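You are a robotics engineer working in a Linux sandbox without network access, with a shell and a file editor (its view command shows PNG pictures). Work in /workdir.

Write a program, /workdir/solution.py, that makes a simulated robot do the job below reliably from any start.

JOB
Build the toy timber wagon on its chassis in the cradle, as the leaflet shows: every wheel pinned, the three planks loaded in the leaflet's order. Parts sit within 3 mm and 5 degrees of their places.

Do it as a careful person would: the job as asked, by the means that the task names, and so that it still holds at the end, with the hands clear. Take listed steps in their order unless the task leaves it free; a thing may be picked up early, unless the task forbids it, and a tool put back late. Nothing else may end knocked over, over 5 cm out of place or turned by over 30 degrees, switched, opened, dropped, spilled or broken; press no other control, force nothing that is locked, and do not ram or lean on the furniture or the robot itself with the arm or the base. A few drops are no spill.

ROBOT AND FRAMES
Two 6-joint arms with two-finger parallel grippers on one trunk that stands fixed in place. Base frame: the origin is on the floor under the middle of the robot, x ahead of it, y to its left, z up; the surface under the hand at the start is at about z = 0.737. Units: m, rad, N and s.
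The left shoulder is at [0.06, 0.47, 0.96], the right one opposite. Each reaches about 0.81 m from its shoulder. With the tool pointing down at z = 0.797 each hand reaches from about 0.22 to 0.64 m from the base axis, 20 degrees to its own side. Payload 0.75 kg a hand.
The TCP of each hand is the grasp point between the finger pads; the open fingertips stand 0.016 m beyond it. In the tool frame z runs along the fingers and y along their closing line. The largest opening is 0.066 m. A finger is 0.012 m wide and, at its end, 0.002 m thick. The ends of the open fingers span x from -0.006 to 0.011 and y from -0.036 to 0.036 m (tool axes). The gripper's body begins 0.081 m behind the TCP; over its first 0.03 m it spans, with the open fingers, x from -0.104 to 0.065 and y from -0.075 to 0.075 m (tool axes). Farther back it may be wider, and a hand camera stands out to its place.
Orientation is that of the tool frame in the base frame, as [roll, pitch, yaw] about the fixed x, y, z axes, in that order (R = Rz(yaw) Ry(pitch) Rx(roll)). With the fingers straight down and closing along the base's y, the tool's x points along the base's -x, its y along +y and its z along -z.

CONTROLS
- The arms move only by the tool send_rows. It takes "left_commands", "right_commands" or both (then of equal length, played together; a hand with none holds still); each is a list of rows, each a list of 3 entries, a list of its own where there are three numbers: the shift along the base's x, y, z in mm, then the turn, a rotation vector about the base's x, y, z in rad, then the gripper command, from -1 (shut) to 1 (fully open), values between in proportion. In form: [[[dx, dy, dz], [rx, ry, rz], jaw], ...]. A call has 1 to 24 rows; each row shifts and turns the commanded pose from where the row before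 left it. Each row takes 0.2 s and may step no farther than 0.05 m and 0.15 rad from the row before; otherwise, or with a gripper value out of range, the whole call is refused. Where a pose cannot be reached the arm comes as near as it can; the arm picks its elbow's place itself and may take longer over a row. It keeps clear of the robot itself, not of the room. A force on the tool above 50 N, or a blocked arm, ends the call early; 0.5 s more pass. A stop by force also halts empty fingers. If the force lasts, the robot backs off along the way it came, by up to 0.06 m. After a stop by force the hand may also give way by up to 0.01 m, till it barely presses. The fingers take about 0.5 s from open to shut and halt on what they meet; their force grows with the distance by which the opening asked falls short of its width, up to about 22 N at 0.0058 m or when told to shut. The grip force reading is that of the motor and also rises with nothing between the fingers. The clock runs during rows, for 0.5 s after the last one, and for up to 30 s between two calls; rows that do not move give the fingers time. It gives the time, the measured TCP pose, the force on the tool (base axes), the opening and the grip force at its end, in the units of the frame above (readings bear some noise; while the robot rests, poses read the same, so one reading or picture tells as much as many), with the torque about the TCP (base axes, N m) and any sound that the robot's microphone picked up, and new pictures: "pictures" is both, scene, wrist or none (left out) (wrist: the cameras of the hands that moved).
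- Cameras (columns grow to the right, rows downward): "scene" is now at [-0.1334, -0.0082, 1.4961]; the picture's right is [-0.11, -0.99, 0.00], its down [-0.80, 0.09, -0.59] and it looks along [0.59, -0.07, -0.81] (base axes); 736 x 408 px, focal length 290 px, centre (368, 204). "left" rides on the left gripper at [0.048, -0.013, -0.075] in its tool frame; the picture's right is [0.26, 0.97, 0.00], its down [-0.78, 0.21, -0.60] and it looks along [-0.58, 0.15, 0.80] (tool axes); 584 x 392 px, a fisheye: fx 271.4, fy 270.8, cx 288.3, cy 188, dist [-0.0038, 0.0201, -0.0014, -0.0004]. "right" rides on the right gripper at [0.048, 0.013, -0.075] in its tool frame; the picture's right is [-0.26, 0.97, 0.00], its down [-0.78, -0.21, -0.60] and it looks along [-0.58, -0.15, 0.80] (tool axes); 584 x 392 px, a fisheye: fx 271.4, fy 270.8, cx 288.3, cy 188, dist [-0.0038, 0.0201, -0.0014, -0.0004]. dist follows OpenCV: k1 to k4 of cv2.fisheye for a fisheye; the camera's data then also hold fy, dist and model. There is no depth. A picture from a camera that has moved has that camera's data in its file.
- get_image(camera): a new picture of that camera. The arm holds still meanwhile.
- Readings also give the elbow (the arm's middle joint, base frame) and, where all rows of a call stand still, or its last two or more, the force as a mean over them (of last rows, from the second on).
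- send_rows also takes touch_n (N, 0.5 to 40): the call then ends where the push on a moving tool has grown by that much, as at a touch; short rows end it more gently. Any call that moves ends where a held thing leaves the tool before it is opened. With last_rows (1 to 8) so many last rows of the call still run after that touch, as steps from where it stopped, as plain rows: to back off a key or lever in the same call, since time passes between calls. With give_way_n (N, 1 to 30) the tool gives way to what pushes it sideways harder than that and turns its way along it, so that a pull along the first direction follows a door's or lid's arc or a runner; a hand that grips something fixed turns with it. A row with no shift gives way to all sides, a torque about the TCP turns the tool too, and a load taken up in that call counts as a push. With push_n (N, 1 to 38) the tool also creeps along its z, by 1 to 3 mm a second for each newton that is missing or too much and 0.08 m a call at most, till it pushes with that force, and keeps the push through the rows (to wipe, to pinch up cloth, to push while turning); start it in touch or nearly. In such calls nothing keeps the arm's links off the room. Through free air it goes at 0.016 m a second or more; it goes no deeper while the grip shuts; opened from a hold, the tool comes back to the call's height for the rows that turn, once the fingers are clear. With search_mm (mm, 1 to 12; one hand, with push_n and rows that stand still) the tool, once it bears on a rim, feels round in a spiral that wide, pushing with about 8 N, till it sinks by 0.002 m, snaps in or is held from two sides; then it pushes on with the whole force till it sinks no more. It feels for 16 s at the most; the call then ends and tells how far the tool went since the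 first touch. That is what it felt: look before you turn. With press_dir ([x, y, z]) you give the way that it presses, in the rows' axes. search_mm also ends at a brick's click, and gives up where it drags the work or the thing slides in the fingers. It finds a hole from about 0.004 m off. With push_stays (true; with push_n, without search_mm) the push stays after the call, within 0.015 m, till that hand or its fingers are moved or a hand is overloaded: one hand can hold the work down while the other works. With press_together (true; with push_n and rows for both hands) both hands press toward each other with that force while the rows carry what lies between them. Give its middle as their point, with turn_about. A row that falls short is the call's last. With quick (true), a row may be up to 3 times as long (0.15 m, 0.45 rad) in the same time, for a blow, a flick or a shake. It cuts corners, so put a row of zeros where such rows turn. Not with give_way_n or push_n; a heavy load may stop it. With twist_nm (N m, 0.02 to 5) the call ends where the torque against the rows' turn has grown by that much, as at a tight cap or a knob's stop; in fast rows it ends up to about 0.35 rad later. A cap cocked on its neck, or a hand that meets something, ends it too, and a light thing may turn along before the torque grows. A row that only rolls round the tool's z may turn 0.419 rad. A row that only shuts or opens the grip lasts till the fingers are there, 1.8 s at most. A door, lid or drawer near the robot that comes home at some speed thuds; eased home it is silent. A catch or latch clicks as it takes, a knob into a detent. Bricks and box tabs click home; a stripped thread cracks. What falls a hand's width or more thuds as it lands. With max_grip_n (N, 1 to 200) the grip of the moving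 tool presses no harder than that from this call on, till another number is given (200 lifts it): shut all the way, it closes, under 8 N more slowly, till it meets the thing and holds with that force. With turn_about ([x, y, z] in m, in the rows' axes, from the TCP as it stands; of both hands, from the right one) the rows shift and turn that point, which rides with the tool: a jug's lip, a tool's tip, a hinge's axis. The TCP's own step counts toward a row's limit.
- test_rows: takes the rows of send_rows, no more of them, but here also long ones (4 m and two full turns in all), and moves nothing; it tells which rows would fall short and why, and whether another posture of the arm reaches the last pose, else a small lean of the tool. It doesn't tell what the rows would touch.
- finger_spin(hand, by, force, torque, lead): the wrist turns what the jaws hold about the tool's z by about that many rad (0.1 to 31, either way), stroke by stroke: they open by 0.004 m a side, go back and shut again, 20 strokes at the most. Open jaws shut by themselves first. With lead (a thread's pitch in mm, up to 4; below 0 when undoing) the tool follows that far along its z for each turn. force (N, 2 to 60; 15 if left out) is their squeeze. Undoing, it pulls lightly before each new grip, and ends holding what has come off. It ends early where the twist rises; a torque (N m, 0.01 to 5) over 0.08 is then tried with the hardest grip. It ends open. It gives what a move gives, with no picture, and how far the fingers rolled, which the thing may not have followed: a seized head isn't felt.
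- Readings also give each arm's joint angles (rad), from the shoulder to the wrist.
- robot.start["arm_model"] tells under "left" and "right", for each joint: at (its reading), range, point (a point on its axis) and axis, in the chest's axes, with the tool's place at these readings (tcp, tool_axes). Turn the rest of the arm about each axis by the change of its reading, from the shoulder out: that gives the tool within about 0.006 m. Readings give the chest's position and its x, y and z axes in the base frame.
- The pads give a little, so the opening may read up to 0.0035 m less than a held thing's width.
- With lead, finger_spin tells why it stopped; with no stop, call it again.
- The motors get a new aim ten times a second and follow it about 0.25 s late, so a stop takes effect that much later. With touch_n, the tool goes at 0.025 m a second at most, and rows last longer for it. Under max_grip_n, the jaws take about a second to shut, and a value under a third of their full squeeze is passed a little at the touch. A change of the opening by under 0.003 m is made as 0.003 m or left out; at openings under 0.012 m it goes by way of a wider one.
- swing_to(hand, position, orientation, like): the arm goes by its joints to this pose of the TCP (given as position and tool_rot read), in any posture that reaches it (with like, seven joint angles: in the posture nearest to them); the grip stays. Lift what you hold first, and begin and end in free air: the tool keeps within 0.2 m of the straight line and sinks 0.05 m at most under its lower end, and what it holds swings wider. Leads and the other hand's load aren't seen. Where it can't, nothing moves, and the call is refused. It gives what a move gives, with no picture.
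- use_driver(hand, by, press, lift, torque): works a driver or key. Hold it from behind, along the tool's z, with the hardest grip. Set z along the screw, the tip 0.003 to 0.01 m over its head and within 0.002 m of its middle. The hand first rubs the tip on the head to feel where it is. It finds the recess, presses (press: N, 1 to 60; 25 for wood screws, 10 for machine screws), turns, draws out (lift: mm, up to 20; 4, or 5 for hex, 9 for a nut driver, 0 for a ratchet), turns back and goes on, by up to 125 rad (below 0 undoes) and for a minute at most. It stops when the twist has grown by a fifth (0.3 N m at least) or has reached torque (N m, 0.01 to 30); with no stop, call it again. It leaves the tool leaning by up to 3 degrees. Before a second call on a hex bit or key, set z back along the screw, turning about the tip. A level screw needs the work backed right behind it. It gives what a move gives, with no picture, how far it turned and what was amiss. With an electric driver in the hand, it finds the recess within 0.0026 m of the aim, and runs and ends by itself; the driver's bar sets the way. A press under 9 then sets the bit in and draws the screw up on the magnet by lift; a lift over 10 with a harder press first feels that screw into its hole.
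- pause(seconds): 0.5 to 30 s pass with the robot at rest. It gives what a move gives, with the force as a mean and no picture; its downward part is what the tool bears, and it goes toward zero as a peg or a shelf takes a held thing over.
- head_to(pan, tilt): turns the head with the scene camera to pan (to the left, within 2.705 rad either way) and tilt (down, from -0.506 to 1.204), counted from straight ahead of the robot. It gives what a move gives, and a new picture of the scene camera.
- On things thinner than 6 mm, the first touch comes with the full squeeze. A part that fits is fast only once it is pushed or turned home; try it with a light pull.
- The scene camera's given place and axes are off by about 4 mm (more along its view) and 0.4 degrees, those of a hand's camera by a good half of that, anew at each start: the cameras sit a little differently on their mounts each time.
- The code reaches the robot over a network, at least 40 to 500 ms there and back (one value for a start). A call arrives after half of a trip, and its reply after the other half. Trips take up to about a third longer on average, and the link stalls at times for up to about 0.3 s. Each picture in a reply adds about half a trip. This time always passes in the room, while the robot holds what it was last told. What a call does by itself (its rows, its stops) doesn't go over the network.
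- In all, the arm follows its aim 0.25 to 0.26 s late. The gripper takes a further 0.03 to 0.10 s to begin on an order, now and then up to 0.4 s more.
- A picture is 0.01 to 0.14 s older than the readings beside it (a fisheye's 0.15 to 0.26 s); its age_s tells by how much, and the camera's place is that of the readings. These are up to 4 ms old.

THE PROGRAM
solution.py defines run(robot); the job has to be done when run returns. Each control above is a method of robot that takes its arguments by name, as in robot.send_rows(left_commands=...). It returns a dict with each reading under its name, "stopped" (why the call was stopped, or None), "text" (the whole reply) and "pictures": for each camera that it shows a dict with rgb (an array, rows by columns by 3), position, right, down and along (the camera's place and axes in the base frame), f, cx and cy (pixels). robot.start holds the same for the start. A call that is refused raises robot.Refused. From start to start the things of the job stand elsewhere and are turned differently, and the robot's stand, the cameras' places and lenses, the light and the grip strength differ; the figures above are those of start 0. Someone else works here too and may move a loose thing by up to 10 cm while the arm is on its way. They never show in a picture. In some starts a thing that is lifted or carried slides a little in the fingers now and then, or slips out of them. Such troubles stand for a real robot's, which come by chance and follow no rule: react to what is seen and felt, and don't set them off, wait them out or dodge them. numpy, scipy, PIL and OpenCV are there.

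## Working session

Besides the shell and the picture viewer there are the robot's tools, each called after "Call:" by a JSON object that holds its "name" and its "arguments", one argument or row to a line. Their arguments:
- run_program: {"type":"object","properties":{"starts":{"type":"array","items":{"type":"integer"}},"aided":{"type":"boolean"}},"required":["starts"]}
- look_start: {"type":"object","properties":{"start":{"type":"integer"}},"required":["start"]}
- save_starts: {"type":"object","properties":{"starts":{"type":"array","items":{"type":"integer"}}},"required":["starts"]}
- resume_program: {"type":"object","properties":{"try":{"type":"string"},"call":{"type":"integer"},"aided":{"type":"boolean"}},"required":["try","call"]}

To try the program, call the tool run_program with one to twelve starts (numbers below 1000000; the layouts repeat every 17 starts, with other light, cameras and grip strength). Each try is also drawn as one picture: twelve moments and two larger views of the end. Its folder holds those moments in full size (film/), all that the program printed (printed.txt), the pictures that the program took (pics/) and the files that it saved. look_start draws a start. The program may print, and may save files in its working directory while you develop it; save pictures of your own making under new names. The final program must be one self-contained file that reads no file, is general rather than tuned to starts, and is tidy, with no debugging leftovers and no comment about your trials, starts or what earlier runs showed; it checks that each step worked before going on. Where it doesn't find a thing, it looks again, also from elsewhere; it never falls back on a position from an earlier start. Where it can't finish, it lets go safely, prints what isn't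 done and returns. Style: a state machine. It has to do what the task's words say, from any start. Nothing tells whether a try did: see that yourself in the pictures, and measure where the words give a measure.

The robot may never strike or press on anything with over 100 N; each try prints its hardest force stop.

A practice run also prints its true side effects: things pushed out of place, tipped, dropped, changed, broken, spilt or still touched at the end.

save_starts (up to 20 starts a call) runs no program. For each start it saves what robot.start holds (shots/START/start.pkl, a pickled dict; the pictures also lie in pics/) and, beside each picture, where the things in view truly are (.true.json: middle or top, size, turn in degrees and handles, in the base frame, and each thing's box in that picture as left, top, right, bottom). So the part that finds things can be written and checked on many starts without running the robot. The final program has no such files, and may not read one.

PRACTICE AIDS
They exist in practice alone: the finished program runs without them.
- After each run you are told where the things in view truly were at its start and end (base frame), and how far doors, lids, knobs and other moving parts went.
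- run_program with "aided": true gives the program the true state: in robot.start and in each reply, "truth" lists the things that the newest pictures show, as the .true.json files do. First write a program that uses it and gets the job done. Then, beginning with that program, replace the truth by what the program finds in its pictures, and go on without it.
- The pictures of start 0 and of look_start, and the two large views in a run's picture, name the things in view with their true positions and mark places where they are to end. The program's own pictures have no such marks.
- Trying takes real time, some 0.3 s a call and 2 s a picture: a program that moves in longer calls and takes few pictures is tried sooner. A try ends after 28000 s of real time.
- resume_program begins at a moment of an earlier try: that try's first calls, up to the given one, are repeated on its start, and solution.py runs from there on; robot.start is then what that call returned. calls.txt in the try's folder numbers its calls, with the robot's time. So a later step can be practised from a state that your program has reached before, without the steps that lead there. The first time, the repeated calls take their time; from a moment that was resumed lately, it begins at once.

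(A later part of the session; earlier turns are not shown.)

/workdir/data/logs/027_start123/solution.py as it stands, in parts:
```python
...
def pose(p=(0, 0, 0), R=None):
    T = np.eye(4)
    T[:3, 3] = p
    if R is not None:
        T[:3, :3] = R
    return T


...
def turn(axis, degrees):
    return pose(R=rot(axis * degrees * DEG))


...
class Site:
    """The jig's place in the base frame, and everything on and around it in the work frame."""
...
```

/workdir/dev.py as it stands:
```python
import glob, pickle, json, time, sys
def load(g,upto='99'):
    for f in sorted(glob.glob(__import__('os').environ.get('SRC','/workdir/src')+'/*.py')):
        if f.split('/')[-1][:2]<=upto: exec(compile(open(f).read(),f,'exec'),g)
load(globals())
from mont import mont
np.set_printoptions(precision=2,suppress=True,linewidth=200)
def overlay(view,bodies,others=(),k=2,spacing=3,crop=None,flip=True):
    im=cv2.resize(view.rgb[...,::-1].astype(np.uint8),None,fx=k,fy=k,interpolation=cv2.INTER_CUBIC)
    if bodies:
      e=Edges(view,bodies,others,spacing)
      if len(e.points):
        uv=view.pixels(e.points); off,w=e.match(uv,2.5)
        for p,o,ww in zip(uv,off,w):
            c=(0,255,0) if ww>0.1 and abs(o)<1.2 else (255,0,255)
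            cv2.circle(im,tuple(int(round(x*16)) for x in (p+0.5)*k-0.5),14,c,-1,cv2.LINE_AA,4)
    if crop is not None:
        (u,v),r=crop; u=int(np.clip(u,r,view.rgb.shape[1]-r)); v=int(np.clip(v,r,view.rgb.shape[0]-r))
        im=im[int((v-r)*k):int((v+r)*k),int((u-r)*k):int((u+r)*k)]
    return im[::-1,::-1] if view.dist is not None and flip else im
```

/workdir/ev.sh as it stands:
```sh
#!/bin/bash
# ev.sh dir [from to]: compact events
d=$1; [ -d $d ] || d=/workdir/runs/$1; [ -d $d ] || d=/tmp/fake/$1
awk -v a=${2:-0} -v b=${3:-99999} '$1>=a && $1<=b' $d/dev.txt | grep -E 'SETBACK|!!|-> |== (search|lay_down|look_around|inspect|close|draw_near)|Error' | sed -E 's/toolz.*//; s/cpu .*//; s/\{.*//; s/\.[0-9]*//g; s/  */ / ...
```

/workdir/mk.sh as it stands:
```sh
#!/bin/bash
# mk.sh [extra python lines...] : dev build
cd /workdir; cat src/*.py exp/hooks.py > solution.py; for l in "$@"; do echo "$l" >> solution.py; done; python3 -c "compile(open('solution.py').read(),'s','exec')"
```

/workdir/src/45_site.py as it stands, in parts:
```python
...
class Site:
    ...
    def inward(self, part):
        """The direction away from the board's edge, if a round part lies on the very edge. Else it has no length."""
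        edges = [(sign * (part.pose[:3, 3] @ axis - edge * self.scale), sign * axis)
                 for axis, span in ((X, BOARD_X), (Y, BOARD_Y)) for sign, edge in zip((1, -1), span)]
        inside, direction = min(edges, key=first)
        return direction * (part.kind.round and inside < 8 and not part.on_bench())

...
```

```bash
cd /workdir && cat src/40_kin.py src/60_survey.py src/65_find.py src/67_look.py
```

```text
# ---------------------------------------------------------------- the arms' kinematics

JOINTS = [0, 1, 3, 4, 5, 6]


def spin(axis, a):
    """Rotations about the y (1) or z (2) axis by an array of angles."""
    i, j = (axis + 1) % 3, (axis + 2) % 3
    R = np.zeros(np.shape(a) + (3, 3))
    R[..., axis, axis] = 1
    R[..., i, i] = R[..., j, j] = np.cos(a)
    R[..., j, i], R[..., i, j] = np.sin(a), -np.sin(a)
    return R


class Chain:
    """Waist, shoulder, elbow and a ball wrist. With all angles zero the arm points straight up."""
    AXES = (2, 1, 1, 2, 1, 2)

    def __init__(self, model, chest):
        T, points, axes = pose(np.array(chest) * 1000), [], []
        for j in JOINTS:
            point, axis = np.array(model["point"][j]) * 1000, unit(np.array(model["axis"][j]))
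            points.append(apply(T, point))
            axes.append(T[:3, :3] @ axis)
            T = T @ about(point, rot(-axis * model["at"][j]))
        self.signs = np.array([np.sign(axis[i]) for axis, i in zip(axes, self.AXES)])
        self.low, self.high = np.sort(np.array(model["range"])[JOINTS] * self.signs[:, None]).T
        self.shoulder, self.upper = points[1], (points[2] - points[1]) * (1, 0, 1)
        self.fore = norm(points[4] - points[2])
        self.hand = norm(apply(T, np.array(model["tcp"]) * 1000) - points[4])

    def links(self, q):
        """The rotation after each joint, and the places of the elbow, the wrist and the TCP."""
        R = list(itertools.accumulate((spin(axis, q[..., j]) for j, axis in enumerate(self.AXES)), np.matmul))
        elbow = self.shoulder + R[1] @ self.upper
        wrist = elbow + R[2][..., 2] * self.fore
        return R, elbow, wrist, wrist + R[5][..., 2] * self.hand

    def forward(self, q):
        R, _, _, tcp = self.links(q)
        T = np.zeros(q.shape[:-1] + (4, 4))
        T[..., :3, :3], T[..., :3, 3], T[..., 3, 3] = R[5], tcp, 1
        return T

    def jacobian(self, q, link=2):
        """How the joints move the elbow (0), the wrist (1) or the TCP (2)."""
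        R, *points = self.links(q)
        axes = np.array([r[:, i] for r, i in zip(R, self.AXES)]) * (np.arange(6) < (2, 3, 6)[link])[:, None]
        pivots = np.array([self.shoulder] * 2 + [points[0]] + [points[1]] * 3)
        return np.vstack([np.cross(axes, points[link] - pivots).T, axes.T])

    def inverse(self, T):
        """Joint angles for tool poses, elbow up and wrist bent forward, and the reach left to spare."""
        to = T[..., :3, 3] - T[..., :3, 2] * self.hand - self.shoulder
        upper, far = norm(self.upper), norm(to)
        crank = np.arctan2(self.upper[0], self.upper[2])
        bend = np.arccos(np.clip((far ** 2 - upper ** 2 - self.fore ** 2) / (2 * upper * self.fore), -1, 1))
        lean = np.arccos(to[..., 2] / far) - np.arctan2(self.fore * np.sin(bend), upper + self.fore * np.cos(bend))
        waist = np.arctan2(to[..., 1], to[..., 0])
        W = np.swapaxes(spin(2, waist) @ spin(1, lean + bend), -1, -2) @ T[..., :3, :3]
        q = np.stack([waist, lean - crank, bend + crank, np.arctan2(W[..., 1, 2], W[..., 0, 2]),
                      np.arccos(np.clip(W[..., 2, 2], -1, 1)), np.arctan2(W[..., 2, 1], -W[..., 2, 0])], -1)
        return q, upper + self.fore - far

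    def spare(self, q):
        bend = np.maximum(q[..., 2] - np.arctan2(self.upper[0], self.upper[2]), 0)
        return (norm(self.upper) + self.fore) * (1 - np.cos(bend / 2))

    def read(self, reply, side):
        """The joint angles of a reply, sharpened by the TCP's position, which is given more finely."""
        q = np.array(reply[side + "_joint angles"])[JOINTS] * self.signs
        T = self.forward(q)
        R = Rotation.from_euler("xyz", reply[side + "_tool_rot"]).as_matrix()
        miss = np.r_[np.array(reply[side + "_position"]) * 1000 - T[:3, 3], rotvec(R @ T[:3, :3].T)]
        weight = np.array([1e-2, 1e-2, 1e-2, 1, 1, 1])
        J = self.jacobian(q) * weight[:, None]
        return q + np.linalg.solve(J.T @ J + np.eye(6), J.T @ (miss * weight))


# ---------------------------------------------------------------- finding the jig and calibrating the arms

BOARD_LEVEL, USUAL_SCALE = 749, 0.965


def rough_site(view):
    """The jig as the scene camera shows it, or None. The blue chassis gives the first guess."""
    base_pose, tint = view.told, view.soft(1.5)
    view.pose = base_pose
    ground = view.on_level(np.moveaxis(np.indices(tint.shape[:2])[::-1], 0, -1), BOARD_LEVEL + 55)
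    near = (abs(ground[..., 0] - 520) < 330) & (abs(ground[..., 1]) < 450)
    blue = tint[..., 2] - tint[..., 1]
    count, _, stats, centres = cv2.connectedComponentsWithStats(np.uint8(near & (blue > 0.5 * (blue * near).max())))
    best = None
    for blob in 1 + np.argsort(-stats[1:, cv2.CC_STAT_AREA])[:2]:
        view.pose = base_pose
        middle = view.on_level(centres[blob], BOARD_LEVEL + 55)
        for yaw in range(-24, 25, 8):
            site = Site(pose(middle) @ turn(Z, yaw) @ pose((-18, 0, -55)), USUAL_SCALE)
            view.pose = inv(site.frame) @ base_pose
            for spread in ((12, 8, 15, 0.2, 0.2, 5), (6, 3, 10, 0.2, 0.2, 1)):
                fit = Fit([view], site.known(), site.room(), pose(), spread, 3).search().refine((3, 2))
                view.pose = inv(fit.motion) @ view.pose
            if fit.found > 0.45 and (best is None or fit.score > best[0]):
                best = fit.score, base_pose @ inv(view.pose)
        if best:
            eye, frame = base_pose[:3, 3], best[1]
            stretch = (BOARD_LEVEL - eye[2]) / (frame[2, 3] - eye[2])
            return Site(level(eye + (frame[:3, 3] - eye) * stretch, heading(frame)), USUAL_SCALE * stretch)
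    return None


def heading(T):
    return np.arctan2(T[1, 0], T[0, 0])


def level(point, yaw):
    return pose(point, rot(yaw * Z))


def locate(site, view, pivot, spreads, *but):
    """Corrects the pose of a view by the known things in it."""
    for shift, tilt in spreads:
        fit = Fit([view], site.known(*but), site.room() + [b for b in but if b.pose is not None], pivot,
                  [shift] * 3 + [tilt] * 3).search().refine()
        view.pose = inv(fit.motion) @ view.pose
    return fit


def viewpoint(arm, target, distance, tilt=0, lean=0, roll=0):
    """The cost and the pose of a hand whose camera has the target between the open fingertips."""
    way, scene = target - apply(inv(arm.site.frame), arm.chain.shoulder), arm.site.scene()
    eye, ahead = arm.mount[:3, 3], unit(FINGERTIP - arm.mount[:3, 3])
    changes = np.array(list(itertools.product(range(-40, 80, 5), (1, 0.5, 0), (0, 45, 100))))
    facing = level(target, np.arctan2(way[1], way[0]))
    poses = np.array([facing @ turn(Y, 180 - tilt - more) @ turn(X, lean * share) @ turn(Z, roll * share)
                      @ pose(-eye - ahead * (distance + back)) for more, share, back in changes])
    room = Relief(scene, 4, (16,)).above(apply(poses, hand_skin(arm.sign, WIDEST))).min((1, 2))
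    cost = arm.strain(poses) + (changes[:, 0] / 40) ** 2 + 1 - changes[:, 1] + changes[:, 2] / 50 + ramp(room, 35, 10)
    return cost.min(), poses[cost.argmin()]


def measure_mount(arm, views):
    """Where the camera sits on the hand, from the outline of the fingers."""
    wide = (-3000, 3000)
    backdrop = palm_solids(arm.gap) + box("board", wide, wide, (200, 210)) + box("board", (-300, -290), wide, wide)
    fingers, copies = Body("fingers", finger_solids(arm.gap, "finger"), pose()), [copy.copy(view) for view in views]
    for view in copies:
        view.pose, view.riders = arm.mount, []
    fit = Fit(copies, [fingers], [Body("backdrop", backdrop, pose())], arm.mount, (2, 2, 2, 0.25, 0.25, 0.25), 2)
    return inv(fit.motion) @ arm.mount if fit.search().refine((4, 2, 2)).found > 0.3 else arm.mount


def calibrate(site, arms, sightings, rough):
    """The jig's pose and scale and the joints' offsets that best explain where the hand cameras were seen."""
    def misses(x):
        out = [(x - guess) / spread]
        for arm, q, camera in sightings:
            seen = level(x[:3], x[3]) @ pose(camera[:3, 3] * x[4], camera[:3, :3]) @ inv(arm.mount)
            told = arm.chain.forward(q + x[5:].reshape(2, 6)[arms.index(arm)])
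            out.append(to_twist(inv(told) @ seen) / np.repeat([1.3, 0.3 * DEG], 3))
        return np.concatenate(out)

    guess = np.r_[rough[:3, 3], heading(rough), USUAL_SCALE, np.zeros(12)]
    spread = np.r_[20, 20, 20, 2 * DEG, 0.04, np.tile((0.7, 1, 1.5, 2.5, 2.5, 2.5), 2) * DEG]
    result = least_squares(misses, guess, x_scale=spread, loss="soft_l1", f_scale=2)
    site.set_up(level(result.x[:3], result.x[3]), result.x[4])
    for arm, offsets in zip(arms, result.x[5:].reshape(2, 6)):
        arm.offsets = offsets


def survey(site, arms):
    """Tours the jig with both hand cameras, calibrates on the way, and gives the views."""
    stops = (((-20, 130), 380, -10, 0, 0), ((-120, 50), 290, 5, 20, 30), ((70, 170), 290, 0, -20, -35),
             ((50, 360), 300, -20, 10, 20), ((-110, 330), 300, -25, -15, -25), ((-60, 220), 240, 15, 25, -10))
    sightings, views, rough = [], [], site.frame
    for arm in arms:
        for (x, y), distance, tilt, lean, roll in stops:
            cost, goal = viewpoint(arm, x * X + y * arm.sign * Y, distance, tilt, lean * arm.sign, roll * arm.sign)
            if cost == np.inf:
                continue
            arm.travel(goal)
            view = arm.picture()
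            guess = view.pose
            for first in ((7, 3), (12, 5), (20, 7)):
                view.pose = guess
                fit = locate(site, view, arm.tool, (first, (4, 1.5)))
                if fit.found > 0.5 and fit.count > 60:
                    sightings.append((arm, arm.q, pose(view.pose[:3, 3] / site.scale, view.pose[:3, :3])))
                    views.append(view)
                    calibrate(site, arms, sightings, rough)
                    break
        own = [view for view, sighting in zip(views, sightings) if sighting[0] is arm]
        if len(own) < 3:
            raise Setback(f"the {arm.side} hand's camera did not find the jig")
        arm.mount = measure_mount(arm, own)
    calibrate(site, arms, sightings, rough)
    for view, (_, _, camera) in zip(views, sightings):
        view.pose = pose(camera[:3, 3] * site.scale, camera[:3, :3])
    return views


# ---------------------------------------------------------------- finding loose parts

class Stain:
    """Where a view shows the paint of a kind of part in front of the known things.

    The bench tints what lies on it, so there every change of colour counts, and bare wood may show none.
    """

    def __init__(self, view, bodies, kind):
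        rows, columns = view.tint.shape[:2]
        pixels = np.moveaxis(np.mgrid[0:rows:2, 0:columns:2][::-1], 0, -1) + 0.5
        depth, paint, normal, _ = cast(view.pose[:3, 3], view.rays(pixels.reshape(-1, 2)), bodies + view.hand)
        paint[~view.shows(pixels).ravel()] = PAINT["robot"]
        self.depth, paint, top = (a.reshape(pixels.shape[:2]).repeat(2, 0).repeat(2, 1)
                                  for a in (np.float32(np.minimum(depth, 1e4)), np.uint8(paint), normal[:, 2] > 0.5))
        self.view, tint = view, view.soft(0.7)
        seen = {p: np.median(tint[top & (paint == p)], 0) for p in np.flatnonzero(np.bincount(paint[top]) > 150)}
        lit = TINTS + seen.get(PAINT["board"], TINTS[PAINT["board"]]) - TINTS[PAINT["board"]]
        behind = np.array([seen.get(p, own) for p, own in enumerate(lit)])
        contrast = self.weighed(lit[PAINT[kind.paint]] - behind)
        telling = (norm(contrast) > 0.15) & np.isin(list(PAINT), ("board", "fixture", "blue"))
        telling[PAINT["bench"]], on_bench = True, norm((tint - behind[PAINT["bench"]]) * TINT_WEIGHT) / 0.55
        around = [near(paint, np.ones((5, 5))) for near in (cv2.erode, cv2.dilate)] + [paint]
        self.telling = np.float32(telling[around].all(0))
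        shares = [np.where(p == PAINT["bench"], on_bench, self.share(self.weighed(tint - behind[p]), contrast[p]))
                  for p in around]
        width = int(3.5 * np.median(kind.half) * view.focal[0] / np.percentile(self.depth[paint > PAINT["finger"]], 5))
        narrow = cv2.morphologyEx(np.float32(shares).min(0) * self.telling, cv2.MORPH_TOPHAT, np.ones((width, width)))
        self.like = np.clip(3 * narrow - 0.6, 0, 1)
        if norm(TINTS[PAINT[kind.paint]] - TINTS[PAINT["bench"]]) < 0.2:
            self.telling *= np.where(paint == PAINT["bench"], 0.3 + 0.7 * self.like, 1)

    @staticmethod
    def weighed(change):
        """A change of tint, with less weight on darkening, which a shadow may cause."""
        return np.concatenate([change[..., :1] * np.where(change[..., :1] > 0, 0.7, 0.25), change[..., 1:]], -1)

    @staticmethod
    def share(change, contrast):
        """How much of the contrast shows in a change of tint. A slight change of brightness alone does not tell."""
        toward, hue = (np.maximum((change[..., i:] * unit(contrast[..., i:])).sum(-1), 0) for i in (0, 1))
        glare = np.maximum(change[..., 0] - 0.1, 0) + (contrast[..., 0] < 0)
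        share = np.minimum(toward / np.clip(norm(contrast), 0.2, 0.5), (hue + glare) / 0.14)
        return share * np.clip(5 * toward / (norm(change) + 1e-6) - 1.7, 0, 1)

    def blobs(self, kind):
        """The middles of the stains that are large enough, a little in front of their backdrop."""
        mask = cv2.morphologyEx(np.uint8(self.like > 0.5), cv2.MORPH_OPEN, np.ones((3, 3)))
        scale = self.depth / self.view.focal[0] * (self.depth < 480)
        thick = cv2.distanceTransform(mask, cv2.DIST_L2, 3) * scale
        count, labels = cv2.connectedComponents(mask)
        areas = np.bincount(labels.ravel(), scale.ravel() ** 2)
        for label in 1 + np.flatnonzero(areas[1:] > 0.3 * np.prod(np.sort(kind.half)[1:])):
            row, column = np.unravel_index((thick * (labels == label)).argmax(), mask.shape)
            if thick[row, column] > 0.4 * kind.half.min():
                ray = self.view.rays(np.array([column, row]))
                yield self.view.pose[:3, 3] + ray * (self.depth[row, column] - 1.5 * kind.half.min())

    def covers(self, points):
        """For each point, whether it shows in a stain (1), beside the stains (-1) or not at all (0)."""
        pixels = self.view.pixels(points)
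        shown = self.view.shows(pixels) & (sample(self.depth, pixels) > norm(points - self.view.pose[:3, 3]) - 3)
        return (2 * sample(self.like, pixels) - 1) * sample(self.telling, pixels) * shown


def settle(site, views, kind, place, spread, *but):
    """Fits a part to the views, starting from a pose, with a spread in the work frame's axes."""
    fit = Fit(views, [Part(kind, place)], site.scene(*but), pose(place[:3, 3]), spread, 2.5).search(250).refine((3, 2))
    return fit.motion @ place, fit


class Finder:
    """Looks for parts of one kind that are not accounted for."""

    def __init__(self, site, kind, views):
        self.site, self.kind = site, kind
        self.stains = [Stain(view, site.scene(), kind) for view in views]
        bench = site.room()[:1]
        self.ground, self.props = Relief([site.jig] + bench, 1, (0,)), Relief(site.known() + bench, 2, (2,))
        self.core = kind.hull[np.linspace(0, len(kind.hull) - 1, 48).astype(int)] * (1 - 1.7 / kind.half)

    def vote(self, spot):
        """How well the views agree that something of the kind's thickness is near a spot, and where."""
        half = self.kind.half.min()
        centres = spot + RNG.normal(0, 0.6 * half, (30, 3))
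        covers = np.array([stain.covers(centres[:, None] + 0.5 * half * np.vstack([X, Y, Z, -X, -Y, -Z]))
                           / norm(spot - stain.view.pose[:3, 3]) ** 2 for stain in self.stains])
        votes = covers.sum((0, 2)) / (abs(covers).sum((0, 2)) + 3 / 250 ** 2)
        return votes.max(), centres[votes.argmax()]

    def spots(self):
        votes, spots = [self.vote(spot) for stain in self.stains for spot in stain.blobs(self.kind)], []
        for vote, spot in sorted(votes, key=first, reverse=True):
            if vote > 0.2 and all(norm(spot - other) > 0.5 * self.kind.half.max() for other in spots):
                spots.append(spot)
        return spots[:10]

    def guesses(self, stains, spot):
        """Poses near a spot that fill the stains, lying or leaning freely. The usual way to lie comes first."""
        seeds = [(turn(Z, yaw) @ rest)[:3, :3] for rest in self.kind.rests for yaw in (0, 90, 180, 270)]
        free = np.repeat(np.arange(len(seeds) + 12) >= len(seeds), 64)
        poses = np.repeat([pose(R=R) for R in [*seeds, *Rotation.create_group("T").as_matrix()]], 64, 0)
        poses[:, :3, 3] = spot - np.einsum("nij,nj->ni", poses[:, :3, :3], RNG.choice(self.core, len(poses)) * 0.7)
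        ray = spot - stains[0].view.pose[:3, 3]
        floors = spot[2] - self.ground.above(spot + RNG.normal(0, 10, (len(poses), 3)) * (1, 1, 0))[:, 0]
        poses[:, :3, 3] += np.outer(floors - apply(poses, self.core)[..., 2].min(1), ray / ray[2])
        for step in 0.8 ** np.arange(13):
            jolt = RNG.normal(0, step, (len(poses), 6)) * (np.arange(len(poses)) % 64 > 0)[:, None]
            jolt[:, 3:5] *= free[:, None]
            poses[:, :3, :3] = Rotation.from_rotvec(0.45 * jolt[:, 3:]).as_matrix() @ poses[:, :3, :3]
            poses[:, :3, 3] += jolt[:, :3] * (2 + self.kind.half.max() / 10)
            gap = self.ground.above(apply(poses, self.core)).min((1, 2)) - 1.7
            poses[:, 2, 3] -= np.where(free, np.minimum(gap, 0), gap)
            best = np.argsort(-self.merit(stains, poses).reshape(-1, 64))[:, :4]
            poses = poses[np.tile(best + np.arange(0, len(poses), 64)[:, None], 16).ravel()]
        merit = self.merit(stains, poses[::64]) - 0.08 * free[::64]
        merit[merit[:4].argmax()] += 0.4
        lodgings = [(self.cover(stains, place[None])[0], place, True) for place in self.lodgings(spot)]
        return sorted([*zip(merit, poses[::64], free[::64]), *sorted(lodgings, key=first)[-1:]], key=first)[::-1]

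    def lodgings(self, spot):
        """Poses near a spot in the jig's stands or on the way into a seat."""
        places = self.kind.berths + [self.site.home(seat) @ pose(height * Z) for seat in self.site.empty(self.kind)
                                     for height in np.arange(0, seat.depth, 5)]
        return [place for place in places if norm(place[:3, 3] - spot) < self.kind.half.max() + 15]

    def cover(self, stains, poses):
        covers = np.array([stain.covers(apply(poses, self.core)) for stain in stains])
        return covers.mean(2).sum(0) / (abs(covers).mean(2).sum(0).max() + 0.1)

    def hover(self, poses):
        """How far a part in these poses would have to fall or topple to rest on something."""
        points = apply(poses, self.core)
        around, gaps = (points - points.mean(1, keepdims=True))[..., :2], self.props.above(points)[..., 0]
        contact = unit(around[np.arange(len(poses)), gaps.argmin(1)])
        return np.where(np.einsum("npi,ni->np", around, contact) < 5, gaps, np.inf).min(1).clip(1.7) - 1.7

    def merit(self, stains, poses):
        """A pose explains the stains the better, the broader the side that it shows within them."""
        rays = unit(poses[:, None, :3, 3] - [stain.view.pose[:3, 3] for stain in stains]) @ poses[:, :3, :3]
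        breadth = norm(rays * self.kind.half.min() / self.kind.half).mean(1)
        return self.cover(stains, poses) * np.sqrt(breadth) - 0.015 * self.hover(poses)

    def identify(self, spot, *hunches):
        """How surely a part lies at a spot, from 0 to 1, and its pose."""
        near = spot + RNG.normal(0, 0.2 * self.kind.half.max(), (40, 3)) * (1, 1, 0)
        stains = sorted(self.stains, key=lambda s: -abs(s.covers(near)).mean() / norm(spot - s.view.pose[:3, 3]))[:3]
        tries = []
        for _, place, free in self.guesses(stains, spot):
            if all(self.kind.apart(place, other) > 4 for other, _ in tries):
                tries.append((place, free))
        tries = tries[:3 + 3 * len(stains)] + [(hunch, True) for hunch in hunches]
        best = max([self.judge(stains, *trial) for trial in tries], key=first)
        return max(best, self.judge(stains, best[1], True), key=first)

    def judge(self, stains, place, free):
        slack = 1 + self.kind.half.min() / 2.5
        spread = (2, 2, 2, 8, 8, 8) if free else (slack, slack, 0.5, 0.1, 0.1, 8)
        place, fit = settle(self.site, [stain.view for stain in stains], self.kind, place, spread)
        sure = fit.found * fit.count / (fit.count + 8) * min(1, 0.75 + 0.5 * self.cover(stains, place[None])[0])
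        sure *= min(1, 0.5 + min(map(fit.support, place[:3, :3].T)))
        return sure - np.clip(0.025 * self.hover(place[None])[0], 0.05 * free, 0.3), place

    def candidates(self):
        return sorted(map(self.identify, self.spots()), key=first, reverse=True)


# ---------------------------------------------------------------- looking with the hands

def look(arm, *but):
    """Takes a picture with the hand's camera and learns from it where the hand is."""
    view = arm.picture()
    guess = view.pose
    for spreads in (((2.5, 0.7),), ((6, 2), (2.5, 0.7)), ((15, 2), (4, 1))):
        if locate(arm.site, view, arm.tool, spreads, *but).found > 0.55:
            break
        view.pose = guess
    arm.seen_at(view.pose @ inv(arm.mount))
    return view


def look_at(arms, target, distance, lean=0):
    """A view of a point from the hand that gets there best, as a list that is empty if neither does."""
    cost, goal, arm = min([(*viewpoint(arm, target, distance, lean=lean), arm) for arm in arms], key=first)
    if cost == np.inf:
        return []
    arm.jaw = WIDEST
    arm.travel(goal)
    return [look(arm)]


def track_wagon(site, views):
    """Measures how far the wagon has slid along its cradle."""
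    wagon, spread = site.wagon(), (4, 0.01, 0.01, 0.01, 0.01, 0.01)
    own, rest = (Fit(views, group, site.scene(*group), pose(), spread).search(100).refine((3, 2))
                 for group in (wagon, site.known(*wagon)))
    if min(own.count, rest.count) > 50 and min(own.found, rest.found) > 0.55:
        for body in wagon:
            body.pose = pose((own.twist - rest.twist)[0] * X) @ body.pose


def confirm(site, views, part, shift, twist, enough=0.5):
    """Corrects the pose of a part by some views. Tells whether enough of its edges showed in them."""
    tilt = 1 if min(abs(abs(part.pose[2, 2]) - (0, 1))) < 0.004 else 5
    spread = (shift, shift, 0.3 + 0.3 * tilt, tilt, tilt, twist)
    place, fit = settle(site, views, part.kind, part.pose, spread, part)
    if fit.found > enough:
        part.pose = place
    return fit.found > enough


def check_stands(site, views):
    """Tells the planks apart by their colour, and sees how the parts sit in the jig's stands."""
    def tint(part):
        points = apply(part.pose, part.kind.hull * (0.8, 0.5, 1))
        seen = [sample(view.tint, view.pixels(points))[view.shows(view.pixels(points))
                & (cast(view.pose[:3, 3], unit(points - view.pose[:3, 3]), view.hand)[3] < 0)] for view in views]
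        return np.median(np.vstack(seen), 0)

    planks = [part for part in site.parts if "plank" in part.name]
    seen, paints = np.array([tint(part) for part in planks]), TINTS[[PAINT[part.kind.paint] for part in planks]]
    order = max(itertools.permutations(range(len(planks))), key=lambda order: (seen[list(order)] * paints).sum())
    for part, berth in zip(planks, order):
        part.pose = part.kind.berths[berth]
    for part in site.loose():
        if not confirm(site, views, part, 2, 1.5):
            part.lose(part.pose)


def recheck(site, arms, parts):
    """Looks at loose parts again. One that is not where it was counts as lost."""
    while parts:
        target, *parts = parts
        views = look_at(arms, target.pose[:3, 3], 200)
        parts = [part for part in parts
                 if norm((part.pose - target.pose)[:3, 3]) > 150 or not confirm(site, views, part, 4, 4, 0.72)]
        if views and not confirm(site, views, target, 5, 12):
            target.lose(target.pose)


class Search:
    """Looks for the lost parts. What seems to be one is looked at closely from two sides.

    A spot where the fingers closed on nothing is only believed again when the part is nowhere else.
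    """

    def __init__(self, site, arms):
        self.site, self.arms, self.examined = site, arms, []

    def examine(self, part, hunch):
        spot = hunch[:3, 3]
        self.examined.append((part.kind, spot))
        views = sum((look_at(self.arms, spot, 130 + part.kind.half.max(), lean) for lean in (-14, 14)), [])
        sure, place = Finder(self.site, part.kind, views).identify(spot, hunch) if views else (0, None)
        suspect = part.fumbles > 1 and part.searches < 2 and norm(spot - part.last_seen) < 50
        enough = 1 if suspect else 0.65 - 0.05 * max(part.searches - 1, 0)
        if sure > enough and all(norm((place - other.pose)[:3, 3]) > 7 for other in self.site.known()):
            part.pose = place

    def scan(self, views):
        for kind in dict.fromkeys(part.kind for part in self.site.lost()) if views else ():
            for sure, place in Finder(self.site, kind, views).candidates():
                new = all(norm(place[:3, 3] - spot) > 10 for other, spot in self.examined if other is kind)
                if self.site.lost(kind) and new and sure > 0.45:
                    self.examine(self.site.lost(kind)[0], place)

    def tour(self, part):
        """Goes over the whole workplace, outward from where the part was last seen and each time from another side."""
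        stops = [x * X + y * Y for x in (-130, 60) for y in range(-455, 456, 130)]
        lean, part.searches = (0, 20, -20)[part.searches % 3], part.searches + 1
        for stop in [part.last_seen * (1, 1, 0)] + sorted(stops, key=lambda stop: norm(stop - part.last_seen)):
            if part.pose is None:
                self.scan(look_at(self.arms, stop, 260, lean))
```

```bash
cd /workdir && ./mk.sh "LIMIT=2600" && (timeout 570 python3 fake.py 9 1 2>&1 | tail -5) ; ./ev.sh 9_1 0 200; awk 'length>120' src/*.py
```

```text
FAKE fell linchpin [-122.  -62.    5.] [-0.7  0.7  0. ]
FAKE fell linchpin [-122.  -62.    5.] [-0.7  0.7  0. ]
The wagon is built.
seated 17 calls 585 clock 1263 cpu 212
['9', '1'] FAKE seated 17 board 5.0 212s
68 == draw_near clock 161 
109 small wheel [-96 -198 29] -> front R wheel R c0 g0
129 small wheel [-96 198 29] -> front L wheel L c0 g0
152 large wheel [-0 -198 36] -> rear R wheel R c0 g0
173 large wheel [-0 198 36] -> rear L wheel L c0 g0
200 pin [-168 -136 5] -> rear R pin R c0 g4
```

```bash
cd /workdir && python3 - <<'EOF'
from dev import *
s=Site(pose((500,0,749)),0.966)
p=s.parts[-1]
for at in [(-178.3,-144,5.5),(-160,-144,5.5),(-187.9,-139,-6.1),(146,10,5.3),(0,-411,5.3),(0,411,5.3)]:
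    p.pose=pose(at)@turn(Z,90)@turn(Y,90); print(at,s.inward(p))
EOF
cat src/*.py > solution.py && python3 -c "import solution" && cp -r src old/src028; rm -rf __pycache__
```

```text
(-178.3, -144, 5.5) [1. 0. 0.]
(-160, -144, 5.5) [0. 0. 0.]
(-187.9, -139, -6.1) [0. 0. 0.]
(146, 10, 5.3) [-1. -0. -0.]
(0, -411, 5.3) [0. 1. 0.]
(0, 411, 5.3) [-0. -1. -0.]
```

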